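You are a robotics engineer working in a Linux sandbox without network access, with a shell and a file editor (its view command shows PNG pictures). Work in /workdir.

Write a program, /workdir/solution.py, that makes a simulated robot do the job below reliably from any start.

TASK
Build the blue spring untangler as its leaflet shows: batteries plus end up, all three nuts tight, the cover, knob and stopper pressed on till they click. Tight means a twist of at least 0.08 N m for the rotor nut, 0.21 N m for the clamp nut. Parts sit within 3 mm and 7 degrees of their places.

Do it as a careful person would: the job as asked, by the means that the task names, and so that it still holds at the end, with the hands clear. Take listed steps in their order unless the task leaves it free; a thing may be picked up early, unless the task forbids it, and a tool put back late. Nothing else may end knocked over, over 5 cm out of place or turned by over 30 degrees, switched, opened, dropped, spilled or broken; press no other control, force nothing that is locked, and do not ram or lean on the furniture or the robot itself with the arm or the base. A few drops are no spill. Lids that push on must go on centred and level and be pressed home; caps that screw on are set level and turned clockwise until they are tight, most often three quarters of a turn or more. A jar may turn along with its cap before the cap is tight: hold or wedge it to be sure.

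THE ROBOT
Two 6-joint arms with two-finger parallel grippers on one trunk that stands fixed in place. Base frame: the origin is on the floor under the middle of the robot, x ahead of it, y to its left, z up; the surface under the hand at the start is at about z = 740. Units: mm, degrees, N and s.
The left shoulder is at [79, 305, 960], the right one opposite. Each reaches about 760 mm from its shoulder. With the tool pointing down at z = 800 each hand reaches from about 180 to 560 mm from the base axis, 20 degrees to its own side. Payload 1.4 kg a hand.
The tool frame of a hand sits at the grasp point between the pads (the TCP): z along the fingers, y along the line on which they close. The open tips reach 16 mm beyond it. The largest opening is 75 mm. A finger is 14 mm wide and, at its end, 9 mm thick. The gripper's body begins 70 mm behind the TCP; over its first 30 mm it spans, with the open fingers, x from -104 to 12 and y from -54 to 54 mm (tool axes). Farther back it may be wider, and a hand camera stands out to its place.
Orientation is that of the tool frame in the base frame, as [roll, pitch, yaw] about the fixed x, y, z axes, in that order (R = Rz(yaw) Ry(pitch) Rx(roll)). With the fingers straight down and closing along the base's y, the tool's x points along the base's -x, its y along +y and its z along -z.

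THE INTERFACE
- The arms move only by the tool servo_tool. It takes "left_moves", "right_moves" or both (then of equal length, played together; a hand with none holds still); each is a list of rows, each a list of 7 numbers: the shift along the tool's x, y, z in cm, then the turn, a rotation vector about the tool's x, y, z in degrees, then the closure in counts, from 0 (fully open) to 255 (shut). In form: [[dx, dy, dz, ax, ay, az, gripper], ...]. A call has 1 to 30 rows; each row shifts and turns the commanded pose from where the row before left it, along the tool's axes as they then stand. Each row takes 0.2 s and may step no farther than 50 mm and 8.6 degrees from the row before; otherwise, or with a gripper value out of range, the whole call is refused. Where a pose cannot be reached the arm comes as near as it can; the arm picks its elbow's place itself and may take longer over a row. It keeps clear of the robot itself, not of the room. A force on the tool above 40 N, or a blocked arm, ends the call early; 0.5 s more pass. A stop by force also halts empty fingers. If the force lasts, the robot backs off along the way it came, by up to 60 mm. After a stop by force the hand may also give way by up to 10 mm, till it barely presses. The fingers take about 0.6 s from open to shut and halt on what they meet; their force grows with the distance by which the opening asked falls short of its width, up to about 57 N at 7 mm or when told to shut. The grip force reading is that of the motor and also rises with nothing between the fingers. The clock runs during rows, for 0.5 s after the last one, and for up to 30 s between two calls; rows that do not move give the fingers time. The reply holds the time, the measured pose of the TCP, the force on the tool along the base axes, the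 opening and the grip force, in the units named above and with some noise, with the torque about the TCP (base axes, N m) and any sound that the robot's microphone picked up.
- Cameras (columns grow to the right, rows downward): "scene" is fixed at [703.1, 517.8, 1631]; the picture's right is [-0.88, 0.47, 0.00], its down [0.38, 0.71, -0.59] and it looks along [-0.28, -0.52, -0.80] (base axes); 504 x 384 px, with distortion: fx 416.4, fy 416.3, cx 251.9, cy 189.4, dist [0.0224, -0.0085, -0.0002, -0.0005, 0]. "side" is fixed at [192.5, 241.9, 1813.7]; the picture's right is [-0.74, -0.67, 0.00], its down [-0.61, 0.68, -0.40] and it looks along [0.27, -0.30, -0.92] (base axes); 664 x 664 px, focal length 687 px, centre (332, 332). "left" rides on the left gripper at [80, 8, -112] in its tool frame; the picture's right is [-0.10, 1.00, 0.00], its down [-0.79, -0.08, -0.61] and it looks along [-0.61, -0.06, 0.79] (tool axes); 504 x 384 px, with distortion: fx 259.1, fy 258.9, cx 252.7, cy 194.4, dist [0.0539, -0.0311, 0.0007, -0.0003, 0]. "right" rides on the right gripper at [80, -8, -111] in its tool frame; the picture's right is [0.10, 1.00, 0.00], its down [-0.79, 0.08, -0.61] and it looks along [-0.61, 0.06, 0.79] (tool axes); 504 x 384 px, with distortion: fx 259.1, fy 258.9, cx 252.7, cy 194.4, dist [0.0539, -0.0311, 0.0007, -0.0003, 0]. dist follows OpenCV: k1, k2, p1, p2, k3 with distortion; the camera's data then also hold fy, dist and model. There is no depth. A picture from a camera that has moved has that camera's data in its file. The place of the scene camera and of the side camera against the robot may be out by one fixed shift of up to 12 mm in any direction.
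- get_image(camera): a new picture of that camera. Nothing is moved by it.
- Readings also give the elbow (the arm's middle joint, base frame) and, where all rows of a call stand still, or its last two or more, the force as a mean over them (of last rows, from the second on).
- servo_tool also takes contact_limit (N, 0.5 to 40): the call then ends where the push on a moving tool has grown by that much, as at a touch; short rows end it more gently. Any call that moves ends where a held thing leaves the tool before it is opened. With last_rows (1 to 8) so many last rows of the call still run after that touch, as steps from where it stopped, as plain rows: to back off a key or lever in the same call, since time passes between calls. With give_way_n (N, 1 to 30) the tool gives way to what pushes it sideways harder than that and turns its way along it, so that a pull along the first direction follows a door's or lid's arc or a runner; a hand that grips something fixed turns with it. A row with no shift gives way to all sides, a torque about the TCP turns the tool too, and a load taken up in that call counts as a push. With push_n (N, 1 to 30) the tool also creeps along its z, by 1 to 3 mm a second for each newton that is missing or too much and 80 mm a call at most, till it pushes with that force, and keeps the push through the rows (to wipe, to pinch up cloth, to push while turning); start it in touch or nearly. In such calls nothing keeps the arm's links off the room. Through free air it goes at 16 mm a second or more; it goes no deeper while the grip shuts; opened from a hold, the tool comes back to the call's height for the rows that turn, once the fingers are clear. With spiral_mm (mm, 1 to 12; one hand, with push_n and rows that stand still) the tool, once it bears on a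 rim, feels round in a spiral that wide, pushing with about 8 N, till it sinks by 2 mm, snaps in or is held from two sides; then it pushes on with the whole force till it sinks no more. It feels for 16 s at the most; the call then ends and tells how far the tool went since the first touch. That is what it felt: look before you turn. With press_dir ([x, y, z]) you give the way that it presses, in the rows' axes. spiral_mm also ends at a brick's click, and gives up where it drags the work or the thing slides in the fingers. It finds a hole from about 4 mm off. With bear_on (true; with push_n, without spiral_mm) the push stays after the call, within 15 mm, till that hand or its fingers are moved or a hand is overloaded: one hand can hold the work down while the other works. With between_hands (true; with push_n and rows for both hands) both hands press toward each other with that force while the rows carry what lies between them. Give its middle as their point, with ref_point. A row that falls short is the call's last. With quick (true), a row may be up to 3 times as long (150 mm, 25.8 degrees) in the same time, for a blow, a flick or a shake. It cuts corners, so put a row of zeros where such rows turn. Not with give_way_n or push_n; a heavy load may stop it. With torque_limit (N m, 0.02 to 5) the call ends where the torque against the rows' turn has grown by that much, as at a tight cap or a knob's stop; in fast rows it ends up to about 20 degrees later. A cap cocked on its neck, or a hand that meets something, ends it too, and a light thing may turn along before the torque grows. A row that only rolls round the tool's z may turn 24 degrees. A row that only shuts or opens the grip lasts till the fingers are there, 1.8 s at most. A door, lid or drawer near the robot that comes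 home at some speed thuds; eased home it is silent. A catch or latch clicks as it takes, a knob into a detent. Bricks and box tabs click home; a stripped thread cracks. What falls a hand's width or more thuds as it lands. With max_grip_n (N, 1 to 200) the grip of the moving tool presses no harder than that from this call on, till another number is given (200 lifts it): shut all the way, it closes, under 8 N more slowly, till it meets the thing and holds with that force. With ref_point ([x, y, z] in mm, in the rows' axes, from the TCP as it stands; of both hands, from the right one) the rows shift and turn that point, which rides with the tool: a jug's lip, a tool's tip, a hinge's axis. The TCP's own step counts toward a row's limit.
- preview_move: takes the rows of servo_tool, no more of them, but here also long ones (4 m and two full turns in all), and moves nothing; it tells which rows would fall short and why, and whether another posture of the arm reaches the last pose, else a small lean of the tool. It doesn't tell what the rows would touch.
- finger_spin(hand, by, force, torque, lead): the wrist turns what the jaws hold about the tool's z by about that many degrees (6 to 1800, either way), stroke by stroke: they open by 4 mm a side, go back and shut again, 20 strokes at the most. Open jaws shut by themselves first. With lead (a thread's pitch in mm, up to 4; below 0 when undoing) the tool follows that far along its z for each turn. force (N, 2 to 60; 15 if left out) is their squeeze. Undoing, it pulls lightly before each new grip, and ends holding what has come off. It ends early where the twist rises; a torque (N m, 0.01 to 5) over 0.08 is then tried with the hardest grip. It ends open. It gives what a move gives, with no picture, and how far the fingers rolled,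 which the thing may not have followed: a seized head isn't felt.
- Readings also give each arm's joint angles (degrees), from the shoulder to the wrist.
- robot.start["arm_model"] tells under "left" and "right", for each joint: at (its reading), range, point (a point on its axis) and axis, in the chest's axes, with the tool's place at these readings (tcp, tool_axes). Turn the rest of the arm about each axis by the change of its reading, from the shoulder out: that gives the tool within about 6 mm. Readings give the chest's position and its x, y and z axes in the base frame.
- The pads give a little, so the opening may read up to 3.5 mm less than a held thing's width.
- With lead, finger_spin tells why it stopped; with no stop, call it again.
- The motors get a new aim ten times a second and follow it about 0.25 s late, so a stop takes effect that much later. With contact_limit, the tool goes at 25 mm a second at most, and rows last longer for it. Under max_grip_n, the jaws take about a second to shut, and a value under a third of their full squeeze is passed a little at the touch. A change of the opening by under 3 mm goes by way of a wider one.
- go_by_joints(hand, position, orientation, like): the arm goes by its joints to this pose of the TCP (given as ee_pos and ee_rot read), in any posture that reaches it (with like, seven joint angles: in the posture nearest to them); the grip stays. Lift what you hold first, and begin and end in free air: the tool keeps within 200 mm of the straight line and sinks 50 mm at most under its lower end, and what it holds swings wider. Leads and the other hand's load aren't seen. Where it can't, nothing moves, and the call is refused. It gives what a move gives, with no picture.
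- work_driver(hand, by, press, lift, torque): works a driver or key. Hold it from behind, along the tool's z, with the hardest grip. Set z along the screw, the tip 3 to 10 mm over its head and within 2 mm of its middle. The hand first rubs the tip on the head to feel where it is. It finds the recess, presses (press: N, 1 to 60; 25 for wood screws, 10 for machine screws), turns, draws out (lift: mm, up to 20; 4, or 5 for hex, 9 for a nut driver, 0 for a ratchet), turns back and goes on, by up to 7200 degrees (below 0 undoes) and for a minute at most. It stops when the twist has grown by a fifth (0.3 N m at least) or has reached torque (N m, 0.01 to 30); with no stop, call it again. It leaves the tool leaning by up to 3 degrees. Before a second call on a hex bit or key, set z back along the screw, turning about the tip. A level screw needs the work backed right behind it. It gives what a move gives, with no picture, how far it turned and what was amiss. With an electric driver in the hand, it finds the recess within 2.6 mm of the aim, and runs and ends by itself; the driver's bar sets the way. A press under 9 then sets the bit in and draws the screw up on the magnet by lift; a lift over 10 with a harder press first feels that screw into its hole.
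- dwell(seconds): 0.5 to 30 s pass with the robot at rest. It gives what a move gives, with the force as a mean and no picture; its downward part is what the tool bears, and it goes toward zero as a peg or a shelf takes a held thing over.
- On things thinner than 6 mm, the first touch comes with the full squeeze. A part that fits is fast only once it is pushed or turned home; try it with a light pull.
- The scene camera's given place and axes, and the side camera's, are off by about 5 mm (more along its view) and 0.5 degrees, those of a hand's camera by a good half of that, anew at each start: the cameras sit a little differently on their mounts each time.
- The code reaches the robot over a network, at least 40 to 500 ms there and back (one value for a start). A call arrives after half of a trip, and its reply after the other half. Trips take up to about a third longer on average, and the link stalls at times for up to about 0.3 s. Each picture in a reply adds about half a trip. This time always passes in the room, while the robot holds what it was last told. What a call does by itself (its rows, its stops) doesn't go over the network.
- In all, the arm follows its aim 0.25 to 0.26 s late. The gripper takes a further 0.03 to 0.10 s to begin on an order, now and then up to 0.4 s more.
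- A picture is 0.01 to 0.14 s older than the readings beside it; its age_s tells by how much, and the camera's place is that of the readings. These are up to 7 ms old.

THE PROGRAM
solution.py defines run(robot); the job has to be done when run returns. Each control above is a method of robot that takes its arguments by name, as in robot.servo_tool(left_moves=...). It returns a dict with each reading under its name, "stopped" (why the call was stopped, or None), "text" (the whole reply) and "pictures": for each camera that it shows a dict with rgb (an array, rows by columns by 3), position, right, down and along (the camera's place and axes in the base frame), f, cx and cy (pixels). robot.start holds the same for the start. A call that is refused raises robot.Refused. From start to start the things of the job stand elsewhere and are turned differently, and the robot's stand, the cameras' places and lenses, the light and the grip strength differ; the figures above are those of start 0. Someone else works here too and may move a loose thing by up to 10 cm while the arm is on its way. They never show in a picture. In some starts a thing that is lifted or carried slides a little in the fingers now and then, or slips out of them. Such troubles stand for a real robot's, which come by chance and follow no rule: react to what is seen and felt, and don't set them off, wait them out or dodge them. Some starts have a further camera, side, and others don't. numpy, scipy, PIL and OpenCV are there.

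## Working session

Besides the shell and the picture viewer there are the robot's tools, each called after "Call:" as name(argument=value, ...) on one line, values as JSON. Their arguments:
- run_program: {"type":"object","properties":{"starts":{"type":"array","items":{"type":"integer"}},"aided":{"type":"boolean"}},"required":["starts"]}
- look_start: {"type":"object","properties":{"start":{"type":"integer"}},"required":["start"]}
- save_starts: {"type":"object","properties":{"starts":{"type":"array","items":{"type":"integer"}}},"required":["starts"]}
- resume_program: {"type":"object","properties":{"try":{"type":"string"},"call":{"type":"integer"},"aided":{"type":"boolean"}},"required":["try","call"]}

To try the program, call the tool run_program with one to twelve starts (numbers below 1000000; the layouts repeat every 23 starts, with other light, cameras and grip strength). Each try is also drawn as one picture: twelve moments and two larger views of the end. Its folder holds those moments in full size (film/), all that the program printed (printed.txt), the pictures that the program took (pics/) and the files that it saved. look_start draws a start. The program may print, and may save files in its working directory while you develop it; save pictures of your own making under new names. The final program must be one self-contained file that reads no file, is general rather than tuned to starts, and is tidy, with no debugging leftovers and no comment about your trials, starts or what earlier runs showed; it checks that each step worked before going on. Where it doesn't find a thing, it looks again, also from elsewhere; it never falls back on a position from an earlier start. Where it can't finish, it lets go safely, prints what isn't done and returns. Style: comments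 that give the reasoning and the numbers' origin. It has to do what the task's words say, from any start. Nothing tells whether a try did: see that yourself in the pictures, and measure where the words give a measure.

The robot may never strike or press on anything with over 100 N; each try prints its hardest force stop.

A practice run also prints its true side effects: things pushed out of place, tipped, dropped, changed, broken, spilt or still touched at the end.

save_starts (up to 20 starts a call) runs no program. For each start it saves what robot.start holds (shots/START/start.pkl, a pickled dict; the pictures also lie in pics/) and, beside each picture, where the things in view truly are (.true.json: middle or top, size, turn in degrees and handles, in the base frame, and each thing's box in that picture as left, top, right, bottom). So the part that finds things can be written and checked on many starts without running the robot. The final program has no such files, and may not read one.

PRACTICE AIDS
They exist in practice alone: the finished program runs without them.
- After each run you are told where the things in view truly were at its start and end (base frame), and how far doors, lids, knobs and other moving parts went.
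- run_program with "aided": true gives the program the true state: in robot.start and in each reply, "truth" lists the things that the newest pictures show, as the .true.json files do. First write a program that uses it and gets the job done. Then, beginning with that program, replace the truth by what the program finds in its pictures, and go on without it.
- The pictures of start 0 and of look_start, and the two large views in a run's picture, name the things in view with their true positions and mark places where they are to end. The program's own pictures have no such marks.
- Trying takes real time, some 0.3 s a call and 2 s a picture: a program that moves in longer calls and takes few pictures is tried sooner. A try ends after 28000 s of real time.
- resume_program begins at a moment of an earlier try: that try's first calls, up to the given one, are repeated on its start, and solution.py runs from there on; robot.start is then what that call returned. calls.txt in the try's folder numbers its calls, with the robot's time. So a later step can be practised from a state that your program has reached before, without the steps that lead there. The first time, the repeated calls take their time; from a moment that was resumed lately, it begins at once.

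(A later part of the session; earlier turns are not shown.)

```bash
cd /workdir && cat src/3_vision.py src/4_arms.py
```

```text
# ---------------------------------------------------------------- laying shapes on pictures

def camera_pose(picture):
    u, _, v = np.linalg.svd(np.c_[picture['right'], picture['down'], picture['along']])
    return pose(u @ v, picture['position'])


class View:
    """One picture with its lens. T is the camera's pose; hidden marks the pixels that are not to be used."""

    def __init__(self, picture):
        self.rgb, self.T = picture['rgb'], camera_pose(picture)
        self.f = np.array([picture['f'], picture.get('fy', picture['f'])])
        self.c = np.array([picture['cx'], picture['cy']])
        self.dist = np.array(picture.get('dist', np.zeros(5)), float)
        self.size = np.array(self.rgb.shape[1::-1])
        self.hidden = np.zeros(self.rgb.shape[:2], np.uint8)
        # the root evens out edges in light and in shade; differences of hue count double
        root = np.sqrt(cv2.GaussianBlur(self.rgb.astype(np.float32), (0, 0), 0.55) + 8) * 12
        grey = root.mean(2, keepdims=True)
        self.img = grey * 0.7 + (root - grey) * 1.6

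    def pixel(self, P):
        """Pixels of points given in the camera's frame."""
        depth = np.maximum(P[..., 2], 1.0)
        x, y = P[..., 0] / depth, P[..., 1] / depth
        k1, k2, p1, p2, k3 = self.dist
        r = np.minimum(x * x + y * y, 2.0)
        g = 1 + r * (k1 + r * (k2 + r * k3))
        return np.stack([x * g + 2 * p1 * x * y + p2 * (r + 2 * x * x),
                         y * g + p1 * (r + 2 * y * y) + 2 * p2 * x * y], -1) * self.f + self.c

    def rays(self, uv):
        """Directions in the camera's frame through pixels."""
        uv = np.atleast_2d(uv).astype(float)
        d = np.c_[(uv - self.c) / self.f, np.ones(len(uv))]
        for _ in range(3):
            d[:, :2] += (uv - self.pixel(d * 100)) / self.f
        return d

    def on_plane(self, uv, z):
        d = self.rays(uv) @ self.T[:3, :3].T
        return self.T[:3, 3] + d * ((z - self.T[2, 3]) / np.minimum(d[:, 2], -1e-3))[:, None]

    def free(self, uv):
        u, v = np.clip(uv + 0.5, 0, self.size - 1).astype(int).T
        return ((uv > 2) & (uv < self.size - 3)).all(1) & (self.hidden[v, u] == 0)

    def outline(self, mesh, grow=0, values=1):
        """Mask of a mesh given in the camera's frame, grown by so many pixels; each face may have its own value."""
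        mask, values, depth = np.zeros_like(self.hidden), np.ones(len(mesh.F), int) * values, mesh.V[mesh.F, 2]
        corners = np.clip(self.pixel(mesh.V) * 16, -1e5, 1e5).round().astype(np.int32)[mesh.F]
        faces = np.flatnonzero(((mesh.N * mesh.V[mesh.F[:, 0]]).sum(1) < 0) & (depth > 5).all(1))
        for k in faces[np.argsort(-depth[faces].mean(1))]:
            cv2.fillConvexPoly(mask, corners[k], int(values[k]), 8, 4)
        return cv2.dilate(mask, cv2.getStructuringElement(cv2.MORPH_ELLIPSE, (2 * grow + 1,) * 2)) if grow else mask


def sample(img, uv):
    uv = uv.astype(np.float32)
    return cv2.remap(img, uv[..., 0], uv[..., 1], cv2.INTER_LINEAR, borderMode=cv2.BORDER_REPLICATE)


class Scene:
    """The triangles of a mesh (camera frame) that face the camera, ready for rays."""

    def __init__(self, mesh):
        tri = mesh.V[mesh.F]
        self.faces = np.flatnonzero(((mesh.N * tri[:, 0]).sum(1) < 0) & (tri[..., 2] > 5).all(1))
        tri, self.N = tri[self.faces], mesh.N[self.faces]
        self.offset, flat = (self.N * tri[:, 0]).sum(1), tri[..., :2] / tri[..., 2:]
        self.low, self.high = flat.min(1), flat.max(1)
        self.sides = np.cross(tri, np.roll(tri, -1, 1)).transpose(1, 2, 0).astype(np.float32)

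    def cast(self, P):
        """For rays through the points P: the first face met (-1: none) and how far along that is (1: at P)."""
        face, far, flat = np.full(len(P), -1), np.full(len(P), np.inf), P[:, :2] / P[:, 2:]
        for rows in np.array_split(np.argsort(flat[:, 0]), 1 + len(P) // 150) if len(P) else ():
            near = np.flatnonzero(((self.high > flat[rows].min(0)) & (self.low < flat[rows].max(0))).all(1))
            i, k = np.nonzero((P[rows].astype(np.float32) @ self.sides[..., near] <= 0).all(0))
            i, k = rows[i], near[k]
            t = self.offset[k] / np.minimum((P[i] * self.N[k]).sum(1), -1e-9)
            order = np.argsort(-t)
            face[i[order]], far[i[order]] = self.faces[k[order]], t[order]
        return face, far


class Edges:
    """The points on a mesh's edges that the camera sees, with the brighter side where that is known.

    T is the mesh's pose in the camera's frame, others a Scene of what else is there, step the spacing in pixels.
    """

    def __init__(self, view, mesh, T, others=None, step=3.0):
        seen = mesh.at(T)
        front = (seen.N * seen.V[seen.F[:, 0]]).sum(1) < 0
        left, right = front[mesh.E[:, 2]], front[mesh.E[:, 3]]
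        A, B = seen.V[mesh.E[(left != right) | (left & right & mesh.crease), :2].T]
        length = np.minimum(norm(view.pixel(A) - view.pixel(B)), 600) * (np.minimum(A[:, 2], B[:, 2]) > 20)
        at = np.arange(step / 2, length.sum(), step)
        k = np.searchsorted(np.cumsum(length), at)
        C = B[k] + (A - B)[k] * ((np.cumsum(length)[k] - at) / length[k])[:, None]
        own, ok = Scene(seen), view.free(view.pixel(C))
        ok[ok] = (1 - own.cast(C[ok])[1]) * norm(C[ok]) < 0.6
        C = C[ok]
        self.P, self.along = move(inv(T), C), unit((B - A)[k[ok]] @ T[:3, :3])
        uv, n, _ = self.frame(view, T)

        def beside(pixels):
            return view.rays(np.vstack([uv + pixels * n, uv - pixels * n])) * np.tile(C[:, 2:], (2, 1))

        # light comes from above: a level face is about twice as bright as an upright one of the same stuff
        face = own.cast(beside(0.7))[0].reshape(2, -1)
        level = seen.N[face] @ view.T[2, :3]
        a, b = mesh.tone[face] * (0.5 + 0.5 * np.clip(level, -0.4, 1))
        inner = (face >= 0).all(0) & (mesh.stuff[face[0]] == mesh.stuff[face[1]])
        clear = np.abs(a - b) > 0.2 * np.maximum(a, b)
        self.sign = np.sign(a - b) * (inner & clear & (a * b > 0))
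        self.weight = np.select([~inner, a < 0, a * b == 0, clear, level.max(0) > 0.9], [1, 0, 0.6, 1, 0], 0.3)
        if others:
            # close beside something that stands in front, it is that thing's edge that would be found
            self.weight *= ((1 - others.cast(beside(1.8))[1].reshape(2, -1)) * C[:, 2] < 2.5).all(0)
        self.__dict__ = {name: column[self.weight > 0] for name, column in vars(self).items()}

    def frame(self, view, T):
        """Pixels, the edges' normals in the picture, and the shift along them per mm of the mesh's axes."""
        C = move(T, self.P)
        uv = view.pixel(C)
        G = np.stack([view.pixel(C + 0.1 * axis) - uv for axis in T[:3, :3].T], 2) * 10
        n = unit(np.einsum('nij,nj->ni', G, self.along))[:, ::-1] * [-1, 1]
        return uv, n, np.einsum('ni,nij->nj', n, G)

    def peaks(self, view, uv, n, reach):
        """Along each normal: the offsets (px) of the sharpest changes of colour, and their strengths."""
        s = np.arange(-reach - 1, reach + 1.01, 0.5)
        line = uv[:, None] + s[None, :, None] * n[:, None]
        profile = sum(sample(view.img, line + k * (n[:, None, ::-1] * [1, -1])) for k in (-1.2, 0, 1.2)) / 3
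        step = profile[:, 2:] - profile[:, :-2]
        g = norm(step) * (step.sum(2) * self.sign[:, None] >= 0)
        a, b, c = g[:, :-2], g[:, 1:-1], g[:, 2:]
        peak = (b > a) & (b >= c)
        return s[2:-2] + 0.25 * (a - c) / np.minimum(a - 2 * b + c, -1e-6) * peak, b * peak


class Fit:
    """The pose T of a mesh in the camera's frame that lays its edges on the picture's.

    expected and doubt (a covariance) say where it should be; the search begins at start, sigmas pixels wide.
    H is the information that the picture gave, count the number of edge points, share the part of them that
    found an edge, and proof that share with weak edges counting less.
    """

    def __init__(self, view, mesh, expected, doubt, others=None, start=None, sigmas=(3, 2, 1.2, 0.7), step=3.0):
        self.T, self.H = expected if start is None else start, np.zeros((6, 6))
        self.share = self.proof = self.count = 0
        prior = np.linalg.inv(doubt)
        for turn, sigma in enumerate(sigmas):
            if turn % 2 == 0:
                edges = Edges(view, mesh, self.T, others, step)
            if len(edges.P) < 8:
                return
            uv, n, G = edges.frame(view, self.T)
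            where, power = edges.peaks(view, uv, n, math.ceil(2.5 * sigma))
            like = power ** 2 / (power ** 2 + 25) * np.sqrt(power / 10)
            J, gap, x = np.c_[G, np.cross(edges.P, G)], untwist(inv(expected) @ self.T), np.zeros(6)
            for k in range(5):
                miss = where - (J @ x)[:, None]
                w = like * np.exp(-0.5 * (miss / (sigma * (1 - 0.08 * k))) ** 2)
                mass = w.sum(1)
                # neighbouring points err together, hence one pixel for each and not the 0.3 that they scatter
                weight = mass / (mass + 0.3) * edges.weight * step / 3 / max(sigma, 1.0)
                H = J.T @ (J * weight[:, None])
                x += np.linalg.solve(H + prior, J.T @ (weight * (w * miss).sum(1) / (mass + 1e-9)) - prior @ (gap + x))
            self.T = self.T @ twist(x)
        found = (power * (np.abs(miss) < 0.9)).max(1)
        self.H, self.count = H, len(found)
        self.share = np.average(found > 2.5, weights=edges.weight)
        self.proof = np.average(found ** 2 / (found ** 2 + 16), weights=edges.weight)


def best_shift(view, mesh, T, reach, others=None):
    """The pose T as seen with the camera turned (by up to reach px) so that most edges lie on edges of their direction."""
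    edges = Edges(view, mesh, T, others, 4.0)
    if len(edges.P) < 8:
        return T
    if not hasattr(view, 'steep'):
        soft = cv2.GaussianBlur(view.img, (0, 0), 0.8)
        gx, gy = cv2.Sobel(soft, -1, 1, 0, scale=0.125), cv2.Sobel(soft, -1, 0, 1, scale=0.125)
        g = [norm(gx * math.cos(a) + gy * math.sin(a)) for a in np.arange(8) * math.pi / 8]
        g = [np.maximum(g[k] - g[k - 4], 0) for k in range(8)]
        view.steep = np.array([cv2.GaussianBlur(x / (x + 4) * (view.hidden == 0), (0, 0), 1.0) for x in g], np.float32)
    uv, n, _ = edges.frame(view, T)
    padded, side = np.pad(view.steep, ((0, 0), (reach, reach), (reach, reach))), 2 * reach + 1
    score = np.zeros((side, side), np.float32)
    for k, (u, v) in zip(np.round(np.arctan2(n[:, 1], n[:, 0]) / (math.pi / 8)).astype(int) % 8, uv.round().astype(int)):
        score += padded[k, v:v + side, u:u + side]
    v, u = np.unravel_index(np.argmax(score), score.shape)
    a, b = unit(view.rays([uv.mean(0), uv.mean(0) + (u - reach, v - reach)]))
    return twist(np.r_[0, 0, 0, np.cross(a, b)]) @ T


# ---------------------------------------------------------------- what is believed

class Estimate:
    """A pose T, and how its twist depends (J) on the errors of the belief."""

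    def __init__(self, T, J):
        self.T, self.J = T, J

    def __matmul__(self, other):
        T, J = (other.T, other.J) if isinstance(other, Estimate) else (other, 0)
        return Estimate(self.T @ T, adjoint(inv(T)) @ self.J + J)

    def inv(self):
        return Estimate(inv(self.T), -adjoint(self.T) @ self.J)


class Belief:
    """A Kalman filter over named values, each of them a pose or six angles."""

    def __init__(self, *names):
        self.rows = {name: slice(6 * k, 6 * k + 6) for k, name in enumerate(names)}
        self.value, self.P = dict.fromkeys(names, np.eye(4)), np.zeros((6 * len(names),) * 2)

    def __getitem__(self, name):
        return Estimate(self.value[name], np.eye(len(self.P))[self.rows[name]])

    def base(self):
        return self.value['base']

    def blur(self, name, doubt, keep=1.0):
        rows = self.rows[name]
        self.P[rows] *= keep
        self.P[:, rows] *= keep
        self.P[rows, rows] += doubt

    def reset(self, name, value, doubt):
        self.value[name] = value
        self.blur(name, doubt, 0.0)

    def doubt(self, estimate):
        return estimate.J @ self.P @ estimate.J.T

    def learn(self, predict, fit, doubt):
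        """Take in a fit that began from predict() with this doubt; large corrections need a second pass."""
        J, done = predict().J, np.zeros(len(self.P))
        gain = self.P @ J.T @ np.linalg.inv(doubt)
        for _ in range(3):
            change = gain @ (untwist(inv(predict().T) @ fit.T) + J @ done) - done
            done += change
            for name, rows in self.rows.items():
                old = self.value[name]
                self.value[name] = old + np.degrees(change[rows]) if old.ndim == 1 else old @ twist(change[rows])
        self.P -= self.P @ J.T @ np.linalg.solve(np.eye(6) + fit.H @ doubt, fit.H @ J @ self.P)
        self.P = (self.P + self.P.T) / 2


# ---------------------------------------------------------------- an arm

class Arm:
    """Moves one arm by its joints. q are the joint angles as read, aim the pose last asked for.

    The joints are springs with friction; STIFFNESS (N mm per radian) and STICK (degrees that a joint stays behind)
    were measured on the robot. Shaking the aim to and fro by a little more than STICK frees them.
    The belief holds the arm's errors: it reads its joints wrong by fixed offsets, its camera sits a little off
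    on the hand (mount), and what is left over (play) changes as the arm moves.
    """

    STIFFNESS = np.array([80e3, 80e3, 80e3, 10e3, 10e3, 10e3])
    STICK = np.array([0.26, 0.82, -0.55, 0.6, 0.55, 0.45])
    DYING = (1.8, 1.8, 1.7, 1.6, 1.5, 1.35, 1.2, 1.05, 0)
    PLAY = spread(0.8, 0.25)
    CLOUDS = [mesh.points(step) for mesh, step in ((FINGERS[0], 9), (FINGERS[1], 9), (PALM, 18), (LIMBS[2], 35), (LIMBS[3], 30))]

    def __init__(self, robot, belief, hand):
        self.robot, self.belief, self.hand, self.side = robot, belief, hand, 1 if hand == 'left' else -1
        self.opening, self.squeeze, self.aim, self.sag, self.q, self.heard = 75, 200, None, np.zeros(6), None, ''
        self.note(robot.start)
        self.lens = inv(self.reading(robot.start)) @ camera_pose(robot.start['pictures'][hand])
        belief.reset((hand, 'offsets'), np.zeros(6), np.diag(np.radians([1, 1, 1, 2.5, 2.5, 2.5]) ** 2))
        belief.reset((hand, 'mount'), np.eye(4), spread(3, 0.35))
        belief.reset((hand, 'play'), np.eye(4), self.PLAY)

    def reading(self, reply):
        return pose(Rotation.from_euler('xyz', reply[self.hand + '_ee_rot'], degrees=True).as_matrix(), reply[self.hand + '_ee_pos'])

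    def note(self, reply):
        self.reply, self.width = reply, reply[self.hand + '_width']
        self.heard += str(reply.get('heard') or '')
        self.arrive(self.reading(reply))

    def arrive(self, T):
        """What was known of the play fades over about 120 mm or 25 degrees; the shoulder's yaw has backlash besides."""
        q = backward(self.side, T)
        if np.isnan(q).any():
            return
        if self.q is not None:
            step, name = untwist(inv(forward(self.side, self.q)) @ T), (self.hand, 'play')
            keep = math.exp(-norm(step[:3]) / 120 - math.degrees(norm(step[3:])) / 25)
            slack = self.tool().J[:, self.belief.rows[self.hand, 'offsets']][:, 0] * math.radians(min(abs(q[0] - self.q[0]), 0.15))
            self.belief.value[name] = twist(keep * untwist(self.belief.value[name]))
            self.belief.blur(name, (1 - keep ** 2) * self.PLAY + np.outer(slack, slack), keep)
        self.q = q

    def tool(self, q=None):
        """Where the tool truly is, now or at the reading q."""
        offsets = self.belief[self.hand, 'offsets']
        true = (self.q if q is None else q) + offsets.T
        T = forward(self.side, true)
        J = np.kron(np.eye(2), T[:3, :3].T) @ jacobian(self.side, true, T[:3, 3])
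        return Estimate(T, J @ offsets.J) @ self.belief[self.hand, 'play']

    def camera(self, q=None):
        return self.tool(q) @ self.lens @ self.belief[self.hand, 'mount']

    def joints(self, T):
        """The readings at which the tool truly has the pose (or poses) T."""
        return backward(self.side, T @ inv(self.belief.value[self.hand, 'play'])) - self.belief.value[self.hand, 'offsets']

    def frames(self, q):
        frames = chain(self.side, q + self.belief.value[self.hand, 'offsets'])
        return frames[-1] @ self.belief.value[self.hand, 'play'], frames[2], frames[3]

    def mesh(self, q=None):
        tool, elbow, wrist = self.frames(self.q if q is None else q)
        return (fingers(self.width) + PALM).at(tool) + LIMBS[2].at(elbow) + LIMBS[3].at(wrist)

    def points(self, q=None):
        tool, elbow, wrist = self.frames(self.q if q is None else q)
        jaw = shift(0, self.width / 2, 0)
        return np.vstack([move(T, cloud) for T, cloud in zip((tool @ jaw, tool @ inv(jaw), tool, elbow, wrist), self.CLOUDS)])

    def view(self):
        view = View(self.robot.get_image(camera=self.hand)['pictures'][self.hand])
        self.arrive(view.T @ inv(self.lens))
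        view.arm, view.q, view.T = self, self.q, self.camera().T
        return view

    def take_aim(self):
        """Rows count from the last aim, which is not known at the start nor after a stop: set it to where the arm is."""
        self.aim = forward(self.side, self.q)
        q, s = self.q, self.side
        self.note(self.robot.go_by_joints(hand=self.hand, position=self.aim[:3, 3].tolist(),
                                          orientation=Rotation.from_matrix(self.aim[:3, :3]).as_euler('xyz', degrees=True).tolist(),
                                          like=[-s * q[0], q[1], 0, q[2], q[3], 90 + s * q[4], s * q[5]]))

    def send(self, way, pace=1.0, **options):
        """Aim at these joint angles in turn, a row or more for each; pace 1 is 40 mm or 8 degrees a row."""
        if self.aim is None:
            self.take_aim()
        aims, last = [], backward(self.side, self.aim)
        for q in way:
            far = max(norm(jacobian(self.side, x, forward(self.side, x)[:3, 3])[:3] @ np.radians(q - last)) for x in (last, q))
            turn = max(norm(jacobian(self.side, x, 0)[3:] @ (q - last)) for x in (last, q))
            n = max(math.ceil(max(far / 40, turn / 7.5, np.abs(q - last).max() / 10) / pace), 1)
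            aims += [forward(self.side, last + (q - last) * k / n) for k in range(1, n + 1)]
            last = q
        steps = [untwist(inv(a) @ b) for a, b in zip([self.aim] + aims, aims)]
        rows = [np.r_[x[:3] / 10, np.degrees(x[3:])].round(5).tolist() + [round(255 * (1 - self.opening / 75))] for x in steps]
        for first in range(0, len(rows), 30):
            self.note(self.robot.servo_tool(**{self.hand + '_moves': rows[first:first + 30]}, max_grip_n=self.squeeze, **options))
            trouble = self.reply['stopped'] or 'would meet' in self.reply['text'] and 'it would meet the robot'
            if trouble:
                self.aim = None
                raise Setback(f'the {self.hand} arm was stopped: {trouble}')
            self.aim = aims[:first + 30][-1]

    def shaken(self, way, strengths):
        """The shoulder's friction grows with its load, by about a third from a middling to a full reach."""
        stick = self.STICK * [1, np.clip(0.7 + way[-1][1] / 80, 0.8, 1.35), 1, 1, 1, 1]
        return [q + stick * strength * (-1) ** k for k, (q, strength) in enumerate(zip(way, strengths))]

    def miss(self, q, upright=0.4):
        """How far the tool is from where it would be at the reading q (mm); height counts by the factor upright."""
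        return norm((forward(self.side, q) - forward(self.side, self.q))[:3, 3] * [1, 1, upright])

    def settle(self, q, within, via=(), pace=1.0, upright=0.4):
        """Come to rest at the reading q, in free air.

        Each try scatters by 0.7 mm sideways and up to 3 mm in height; the mean of what is missing, as under a
        part's weight, is added to the aim.
        """
        for attempt in range(4):
            self.send([x + self.sag for x in list(via) + self.shaken([q] * 9, self.DYING)], pace)
            via, self.sag = (), np.clip(self.sag + (q - self.q) / (2 + attempt / 2), -1.2, 1.2)
            if self.miss(q, upright) < within * (1 + attempt / 6):
                return
        if self.miss(q) > within + 4:
            self.aim = None
            raise Setback(f'the {self.hand} arm does not get where it is sent')

    def line(self, T, step=8.0):
        """Readings along the straight way from here to the tool pose T."""
        here = self.tool().T
        x = untwist(inv(here) @ T)
        n = math.ceil(max(norm(x[:3]), 150 * norm(x[3:])) / step + 1e-6)
        way = self.joints(np.array([here @ twist(x * k / n) for k in range(1, n + 1)]))
        if not np.isfinite(way).all():
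            raise Setback('out of reach')
        return way

    def glide(self, T, within, step=8.0, upright=0.4):
        """Straight to the tool pose T, shaking on the way so that friction doesn't bend the line."""
        way = self.line(T, step)
        self.settle(way[-1], within, self.shaken(way, [1.4] * (len(way) - 1)), upright=upright)

    def grip(self, opening, squeeze=200):
        self.opening, self.squeeze = opening, squeeze
        if self.aim is None:
            self.take_aim()
        self.send([backward(self.side, self.aim)])

    def straining(self, force, point):
        """How far the aim must lie beyond a posture for the arm to push with this force at this point."""
        return np.degrees(jacobian(self.side, self.q, point)[:3].T @ force / self.STIFFNESS)

    def bear(self, T, point, forces, radii=0.0):
        """Go straight down to the tool pose T, then push down at the point with these forces, a row for each.

        Meanwhile the aim circles at these radii. An aim that simply lay deeper would push the part outward as well.
        """
        turn, radii = np.arange(len(forces)) * 0.75, radii * np.ones(len(forces))
        round_ = self.joints(np.array([shift(r * math.cos(a), r * math.sin(a), 0) @ T for r, a in zip(radii, turn)]))
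        way = np.vstack([self.line(T, 4), round_ + np.outer(forces, self.straining([0, 0, -1], point))])
        self.send(self.shaken(way + self.sag, [1.4] * (len(way) - 1) + [0]), 0.9)
```

```bash
cd /workdir && cat src/5_planner.py
```

```text
# ---------------------------------------------------------------- what goes where

class Step:
    """One part's place. depth: how far it goes down from where it first could catch on something.

    on: the step whose part carries this one. click: it is pressed home. torque: it is screwed down (N m).
    """

    def __init__(self, kind, x, y, z, depth, on=None, click=False, torque=0.0):
        self.kind, self.seat, self.depth = kind, shift(x, y, z), depth
        self.on, self.click, self.torque, self.part = on, click, torque, None


def leaflet_steps():
    """In the leaflet's order; of two like parts the farther goes first, so that the nearer doesn't hide its place."""
    rotor, plate = Step(ROTOR, 0, 0, HOUSING + 9.9, 8.9), Step(PLATE, 0, 0, HOUSING + 59.6, 26.4)
    hopper = Step(HOPPER, 0, 0, HOUSING + 60.7, 7.8, plate)
    return [Step(CELL, CELLS[0] + 16, CELLS[1], DECK, 32.7), Step(CELL, CELLS[0] - 16, CELLS[1], DECK, 32.7),
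            Step(DIAL, *KNOB, 29, 8.9, click=True), Step(COVER, *CELLS, 35.6, 7.1, click=True),
            Step(SPACER, 0, 0, HOUSING, 18.8), rotor, Step(ROTOR_NUT, 0, 0, HOUSING + 18.8, 12.1, torque=0.08),
            Step(PEG, 0, SOCKET, HOUSING + 18.8, 6.9, rotor), Step(PEG, 0, -SOCKET, HOUSING + 18.8, 6.9, rotor),
            Step(BIN, CUP, 0, DECK, 4.8), Step(DRUM, 0, 0, HOUSING, 18.8), Step(SLIDE, CHUTE, 0, HOUSING, 7.3), plate,
            Step(CLAMP_NUT, 0, POST, HOUSING + 68.5, 17.5, torque=0.21),
            Step(CLAMP_NUT, 0, -POST, HOUSING + 68.5, 17.5, torque=0.21),
            hopper, Step(STOPPER, 0, 0, HOUSING + 96.7, 6, hopper, click=True)]


class Part:
    """A part as last seen; T is its pose in the frame of the untangler's base."""

    def __init__(self, kind, T):
        self.kind, self.T, self.fitted = kind, T, False

    def points(self):
        return move(self.T, self.kind.points)

    def middle(self):
        return move(self.T, self.kind.middle)


# ---------------------------------------------------------------- grips
# A grip is a heading about the part's z and an angle about the line on which the fingers close (0: from
# straight above). The steps are finer near the steepest angles at which the hand still clears the table.

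ANGLES = np.r_[-180:-50:10, -50:-30:4, -30:40:5, 40:66:3, 70:180:10]
RISE = 45.0  # a hand comes straight down this far: more than the deepest seat and the tallest part above a grip


def holds(kind, angle, rest):
    """Tool poses on a part at this angle, the longest hold first, and what each costs.

    The tips stay above the kind's floor, and 2 mm over the table that the part lies on in the pose rest.
    """
    R = Ry(-angle) @ DOWN
    x, z = np.meshgrid(np.arange(-18, 18.1), np.arange(kind.zone[0] - 15, kind.zone[1] + 15))
    at = np.c_[x.ravel(), np.zeros(x.size), z.ravel()]
    tips = at[:, None] + move(R, [(7, 0, 16), (-7, 0, 16)])
    at = at[(move(rest, tips)[..., 2].min(1) >= 2) & ((tips[..., 2].min(1) >= kind.floor) | (abs(angle) > 66))]
    on_pad = (np.linspace(*kind.zone, 12)[:, None] * [0, 0, 1] - at[:, None]) @ R[:3, :3]
    inside = np.minimum(7 - np.abs(on_pad[..., 0]), np.minimum(16 - on_pad[..., 2], on_pad[..., 2] + 6))
    hold = np.clip(inside / 4, 0, 1).mean(1) * np.ptp(kind.zone)
    order = np.argsort(0.01 * np.abs(at[:, 0]) - 0.005 * at[:, 2] - hold)[:(hold > 1.5).sum()]
    G = np.tile(R, (len(order), 1, 1))
    G[:, :3, 3] = at[order]
    return G, 6 / np.maximum(hold[order], 1)


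class Grips:
    """Every grip that a part offers as it lies: the fingers must close nearly level.

    G is the tool's pose on the held part and reach its pose before the fingers close. They differ only for
    the makeshift grips, which are drawn at random: off centre, with the tips alone, or askew so that the
    closing fingers turn the part into line.
    """

    known = {}

    def __init__(self, kind, T, makeshift=False):
        rest, rows, rng = kind.resting(pose(T[:3, :3], 0)), [], np.random.default_rng(0)
        for heading, width in kind.widths.items():
            seen_as = rest @ Rz(heading)
            if abs(seen_as[2, 1]) > 0.08 + 0.05 * (kind is SLIDE):
                continue
            for k in np.flatnonzero((seen_as @ Ry(-ANGLES))[:, 2, 2] > 0.45):
                key = kind.name, k, tuple(np.round(seen_as[2] * [10, 10, 10, 1]))
                    self.known[key] = holds(kind, ANGLES[k], seen_as)
                if len(self.known[key][1]):
                    rows.append((heading, k, width, *self.known[key]))
        grips = [(Rz(heading) @ G[0],) * 2 + (heading * 100 + k, width, width, cost[0]) for heading, k, width, G, cost in rows]
        for _ in range(4000 * makeshift * bool(rows)):
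            heading, k, width, G, cost = rows[rng.integers(len(rows))]
            i, (along, yaw, roll) = int(len(cost) * rng.random() ** 2), rng.uniform(-1, 1, 3)
            held = Rz(heading) @ shift(along * kind.flat, 0, 0) @ G[i]
            yaw *= 5 if len(kind.widths) > 6 and lean(T) < 10 else 30
            roll *= 20 * (kind.radius < 15) * rng.integers(2)
            pivot = pose(np.c_[np.cross(held[:3, 1], rest[2, :3]), held[:3, 1], rest[2, :3]], move(held, [0, 0, 9]))
            skew = pivot @ Rz(yaw) @ Rx(roll) @ np.linalg.inv(pivot)
            askew = math.radians(math.hypot(yaw * (abs(yaw) > 5 or len(kind.widths) <= 6), roll))
            grips.append((held, skew @ held, 0, width, (width + 18 * math.sin(askew)) / math.cos(askew),
                          2 + cost[i] + 12 * askew + along ** 2))
        grips = grips or [(np.eye(4), np.eye(4), 0, 0, 0, np.inf)]
        self.G, self.reach, self.key, self.width, self.span, self.cost = (np.array(c) for c in zip(*grips))

    def only(self, rows):
        other = copy.copy(self)
        other.__dict__ = {name: column[rows] for name, column in vars(self).items()}
        return other


class Site:
    """What each grip G costs an arm with the part at each of the poses; the way is checked only when asked.

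    Pairs of a pose and a grip with the same key put the hand in the same place.
    """

    def __init__(self, arm, kind, poses, G, widths, obstacles, keys=None):
        self.arm, self.kind, self.poses, self.obstacles = arm, kind, np.reshape(poses, (-1, 4, 4)), obstacles
        shape = len(self.poses), len(G)
        _, first, slot = np.unique(np.arange(np.prod(shape)) if keys is None else keys, True, True)
        self.pose, grip = np.unravel_index(first, shape)
        self.slot, self.width, self.tools = slot.reshape(shape), widths[grip], self.poses[self.pose] @ G[grip]
        self.opening, self.cost = np.full(len(first), np.nan), strain(arm.joints(self.tools))
        k = np.flatnonzero(np.isfinite(self.cost))
        height = self.tools[k, 2]
        body = (height[:, :3] @ HAND_CORNERS.T).min(1) + height[:, 3] - TABLE
        tips = 16 * height[:, 2] - np.abs(height[:, 0]) * 7 - np.abs(height[:, 1]) * (self.width[k] / 2 + 12) + height[:, 3]
        # at 10 degrees of tilt a push straight down puts no moment on the soft wrist
        tilt = np.degrees(np.arcsin(-height[:, 0]))
        self.cost[k] = (np.maximum(self.cost[k], strain(arm.joints(up(RISE) @ self.tools[k]))) + ((tilt - 10) / 30) ** 2
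                        + np.where((body < 3) | (tips < TABLE + 1), np.inf, crowding(body / 3)))

    def check(self, k):
        """Choose the opening that leaves most room on the way straight down, and add the cost of what it leaves."""
        to_tool, width = inv(self.tools[k]), self.width[k]
        way = np.arange(0, RISE + 1, 9)[:, None, None] * self.tools[k, 2, :3]
        own = move(to_tool @ self.poses[self.pose[k]], self.kind.points)
        best, self.opening[k] = 0, 0
        if width < 69 and hand_gap((own - way).reshape(-1, 3), width + 4) > 0.2:
            P = move(to_tool, self.obstacles)
            P = (P[(np.abs(P - [-6, 0, -92]) < [135, 90, 160]).all(1)] - way).reshape(-1, 3)
            for play in (8, 5, 3):
                opening = min(width + 2 * play, 74)
                room = min(hand_gap(P, opening), play)
                if room > best:
                    best, self.opening[k] = room, opening
                if room >= play - 3 or room < play - 14:
                    break
        self.cost[k] += crowding(best) if best > 0.5 else np.inf

    def cheapest(self, extra, count=1):
        """The grips that cost least here, with what each costs besides."""
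        while True:
            total = self.cost[self.slot[0]] + extra
            rows = [k for k in np.argsort(total)[:count] if total[k] < 60]
            fresh = [k for k in self.slot[0, rows] if np.isnan(self.opening[k])]
            if not fresh:
                return rows, total[rows]
            for k in fresh:
                self.check(k)


def crowding(room):
    """Cost of passing this close (mm); the hand's place is good to about 1.5 mm."""
    return (np.maximum(5.5 - room, 0) / 1.5) ** 2


class Carry:
    """The cheapest way for one arm to take a part from one site to another; cost is infinite if there is none."""

    def __init__(self, grips, start, end, worst, extra=0.0):
        self.cost, self.arm = np.inf, start.arm
        while True:
            total = grips.cost + start.cost[start.slot] + end.cost[end.slot] + extra
            k, grip = np.unravel_index(np.argmin(total), total.shape)
            a, b = start.slot[0, grip], end.slot[k, grip]
            if not total[k, grip] < worst:
                return
            if np.isnan(start.opening[a]):
                start.check(a)
            elif np.isnan(end.opening[b]):
                end.check(b)
            else:
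                break
        self.cost, self.G, self.reach, self.width = total[k, grip], grips.G[grip], grips.reach[grip], grips.width[grip]
        self.start, self.end, self.opening, self.release = start.poses[0], end.poses[k], start.opening[a], end.opening[b]


def symmetries(kind):
    return np.arange(0, 360, 360 // kind.fold if kind.fold else 10)


class Bench:
    """Everything on the table, and the search for ways to move the parts about on it.

    All is kept in the frame of the untangler's base. That is loose; room is where this frame lay at first.
    """

    HULL, STORES, SHEET, ROBOT = BASE.points(3.5), FURNITURE.points(7), LEAFLET.points(9), SLAB.points(12)
    DIRECT = 15  # a dearer carry is worth setting the part down on the way

    def __init__(self, belief, arms):
        self.belief, self.arms, self.parts, self.steps = belief, arms, [], leaflet_steps()
        self.room, self.leaflet, self.failed = np.eye(4), LEAFLET_PLACE, []

    def world(self, T):
        return self.belief.base() @ T

    def rebase(self, before):
        """The base has left the pose before; what is not fixed to it has stayed where it was."""
        back = inv(self.belief.base()) @ before
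        self.room, self.leaflet = back @ self.room, back @ self.leaflet
        for part in self.parts:
            part.T = part.T if part.fitted else back @ part.T

    def missing(self):
        kinds = [step.kind for step in self.steps]
        return [kind for kind in dict.fromkeys(kinds) if kinds.count(kind) > sum(part.kind is kind for part in self.parts)]

    def obstacles(self, *without, parts=None):
        clouds = [self.HULL, move(self.room, self.STORES), move(self.leaflet @ shift(-3, 0, 0), self.SHEET)]
        clouds += [part.points() for part in (self.parts if parts is None else parts) if part not in without]
        return np.vstack([move(self.belief.base(), np.vstack(clouds)), self.ROBOT])

    def seat(self, step):
        """A seat that another part provides goes with that part as it was seen to lie, level."""
        if not step.on or not step.on.part:
            return step.seat
        T = step.on.part.T
        yaw = wrap(bearing(T[:, 0]), 180) if step.on.kind.fold else 0
        return shift(*T[:2, 3], 0) @ Rz(yaw) @ step.seat

    def sites(self, part, T, grips, obstacles):
        """For each arm, the site where the part is taken up; grips like those that went wrong cost more."""
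        sites = [Site(arm, part.kind, self.world(T), grips.reach, grips.span, obstacles) for arm in self.arms]
        for site in sites:
            for tool in self.failed:
                site.cost += 6 * np.exp(-norm((site.tools - tool)[:, :3].reshape(-1, 12) * ([5, 5, 5, 0.05] * 3)))
        return sites

    def ends(self, kind, T, grips, obstacles, turns):
        keys = (turns[:, None] * 100 + grips.key) % 36000
        return [Site(arm, kind, self.world(T) @ Rz(turns), grips.G, grips.width, obstacles, keys) for arm in self.arms]

    @staticmethod
    def carry(grips, starts, ends, worst):
        best = None
        for start, end in zip(starts, ends):
            way = Carry(grips, start, end, worst)
            if way.cost < worst:
                best, worst = way, way.cost
        return best

    def taking(self, part, obstacles):
        """What it costs at best to take the part up where it lies."""
        grips = Grips(part.kind, part.T)
        return min(min(site.cheapest(grips.cost)[1], default=np.inf) for site in self.sites(part, part.T, grips, obstacles))

    def spots(self, part, obstacles):
        """Free places on the table: the easiest, and the easiest for the left arm, the right, and both."""
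        x, y = np.meshgrid(np.arange(BENCH[0] + 30, 120, 12), np.arange(BENCH[2] + 50, BENCH[3] - 50, 12))
        grid = move(self.room, np.c_[x.ravel(), y.ravel(), np.zeros(x.size)])
        room = cKDTree(obstacles[:, :2]).query(move(self.belief.base(), grid)[:, :2])[0] - part.kind.radius
        reach = np.array([norm(move(self.belief.base(), grid)[:, :2] - shoulder(arm.side)[:2]) for arm in self.arms])
        cost = (np.maximum(45 - room, 0) / 10) ** 2 + np.where((room < 12) | (norm(grid - part.T[:3, 3]) < 5), np.inf, 0)
        found = []
        for distance in (reach.min(0), *reach, reach.max(0)):
            k = np.argmin(cost + ((distance - 390) / 60) ** 2)
            if np.isfinite(cost[k]):
                found.append(shift(*grid[k]))
                cost[norm(grid - grid[k]) < 40] = np.inf
        return found

    def detour(self, part, T, seat, obstacles, worst):
        """The first carry of the best way that stands the part on a free spot and goes on from there to the seat."""
        kind, best, stands = part.kind, None, [np.eye(4)]
        grips, standing = Grips(kind, T), Grips(kind, np.eye(4))
        starts, seats = self.sites(part, T, grips, obstacles), self.ends(kind, seat, standing, obstacles, symmetries(kind))
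        if lean(T) > 10:
            # the hand can't tilt through quite a right angle, but a part let go leaning by 7 degrees stands up
            stands.append(kind.resting(twist(np.r_[0, 0, 0, unit(np.cross(T[2, :3], [0, 0, 1])) * math.radians(7)])))
        for spot in self.spots(part, obstacles):
            there = self.sites(Part(kind, spot), spot, standing, obstacles) if kind.fold == 0 else None
            for stand in stands:
                turns = symmetries(kind) if lean(stand) < 1 else np.array([0])
                for yaw in (0,) if len(turns) > 6 else range(0, 360 // len(turns), 20):
                    then = spot @ Rz(yaw)
                    onward = self.carry(standing, there or self.sites(Part(kind, then), then, standing, obstacles),
                                        seats, worst - 1)
                    first = onward and self.carry(grips, starts, self.ends(kind, then @ stand, grips, obstacles, turns),
                                                  worst - onward.cost)
                    if first:
                        best, worst = first, first.cost + onward.cost
            if worst < 7:
                break
        return best

    def aside(self, part, obstacles, worst=60):
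        """A carry to an easy spot by whatever grip is to be had; the part stays lying as it lies.

        One that lies on its side is laid so that the hand can come at it from both ends.
        """
        best, rest = None, part.kind.resting(pose(part.T[:3, :3], 0))
        grips = Grips(part.kind, part.T, makeshift=True)
        poses = np.array([self.world(spot) @ Rz(yaw) @ rest
                          for spot in self.spots(part, obstacles) for yaw in range(0, 360, 15)]).reshape(-1, 4, 4)
        for start in self.sites(part, part.T, grips, obstacles) if len(poses) else ():
            rows = start.cheapest(grips.cost, 8)[0]
            if rows:
                few = grips.only(rows)
                out = unit(poses[:, :2, 3] - shoulder(start.arm.side)[:2])
                way = Carry(few, self.sites(part, part.T, few, obstacles)[self.arms.index(start.arm)],
                            Site(start.arm, part.kind, poses, few.G, few.width, obstacles), worst,
                            4 * ((poses[:, :2, 2] * out).sum(1)[:, None] - 0.4 * (lean(rest) > 10)) ** 2)
                if way.cost < worst:
                    best, worst = way, way.cost
        return best

    def burden(self, part):
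        """A loose part that stands on this one or hangs over it."""
        mine = part.points()
        for other in self.parts:
            if other is not part and not other.fitted and norm(other.T[:2, 3] - part.T[:2, 3]) < 100:
                gap = other.points()[::2, None] - mine[::2]
                if np.any((norm(gap[..., :2]) < 2.5) & (gap[..., 2] > 0)) and other.middle()[2] > part.middle()[2] + 6:
                    return other
        return None

    def plan(self, part, step):
        """The next carry on the way to this step: the part to carry, the carry, and whether it ends in the seat."""
        kind, obstacles, seat, above = part.kind, self.obstacles(part), self.seat(step), self.burden(part)
        if above:
            return above, self.aside(above, self.obstacles(above)), False
        ways = []
        for T in [part.T] + [part.T @ up(kind.height) @ OVER] * (kind is PEG and lean(part.T) > 10):
            grips = Grips(kind, T)
            direct = self.carry(grips, self.sites(part, T, grips, obstacles),
                                self.ends(kind, seat, grips, obstacles, symmetries(kind)), 45)
            if direct and direct.cost < self.DIRECT:
                return part, direct, True
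            first = self.detour(part, T, seat, obstacles, direct.cost - 3 if direct else 45)
            ways += [(first, False)] if first else [(direct, True)] if direct else []
        if ways:
            return part, *min(ways, key=lambda way: way[0].cost)
        way = self.aside(part, obstacles)
        if way is None:
            for other in sorted(self.parts, key=lambda other: norm(other.T[:3, 3] - part.T[:3, 3]))[1:4]:
                if not other.fitted and self.aside(part, self.obstacles(part, other)):
                    return other, self.aside(other, self.obstacles(other)), False
        return part, way, False

    def wrench(self, step):
        """For turning a nut: the arm, the grip, the opening, and the headings from and to which it turns."""
        seat, obstacles, grips, best = self.seat(step), self.obstacles(step.part), Grips(step.kind, np.eye(4)), (np.inf,)
        grips, turns = grips.only(grips.key < 100), np.arange(0, 360, 10)
        for arm in self.arms:
            site = Site(arm, step.kind, self.world(seat) @ Rz(turns), grips.G, grips.width, obstacles)
            # whole sixths of a turn, so that the jaws find a hexagon's flats again; longer strokes save time
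            for span, dearer in ((13, 0), (7, 4)):
                while True:
                    windows = site.slot[(np.arange(36)[:, None] + np.arange(span)) % 36]
                    total = site.cost[windows].max(1) + grips.cost + dearer
                    first, grip = np.unravel_index(np.argmin(total), total.shape)
                    fresh = [k for k in windows[first, :, grip] if np.isnan(site.opening[k])]
                    if not fresh or not total[first, grip] < best[0]:
                        break
                    site.check(fresh[len(fresh) // 2])
                if total[first, grip] < best[0]:
                    best = (total[first, grip], arm, grips.G[grip], site.opening[windows[first, :, grip]].min(),
                            turns[first] + 10 * (span - 1), turns[first])
        if best[0] == np.inf:
            raise Setback(f'no way to turn the {step.kind.name}')
        return best[1:]

    def hemmed_in(self):
        """A loose part that would be much harder to take once the steps before its own are done."""
        built, loose = [], [part for part in self.parts if not part.fitted]
        for step in self.steps:
            for part in loose if not step.part else ():
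                if part.kind is step.kind and norm(part.T[:2, 3]) < 200:
                    if self.taking(part, self.obstacles(parts=built)) > self.taking(part, self.obstacles(part)) + 5:
                        return part
            built.append(step.part or Part(step.kind, step.seat))
        return None
```

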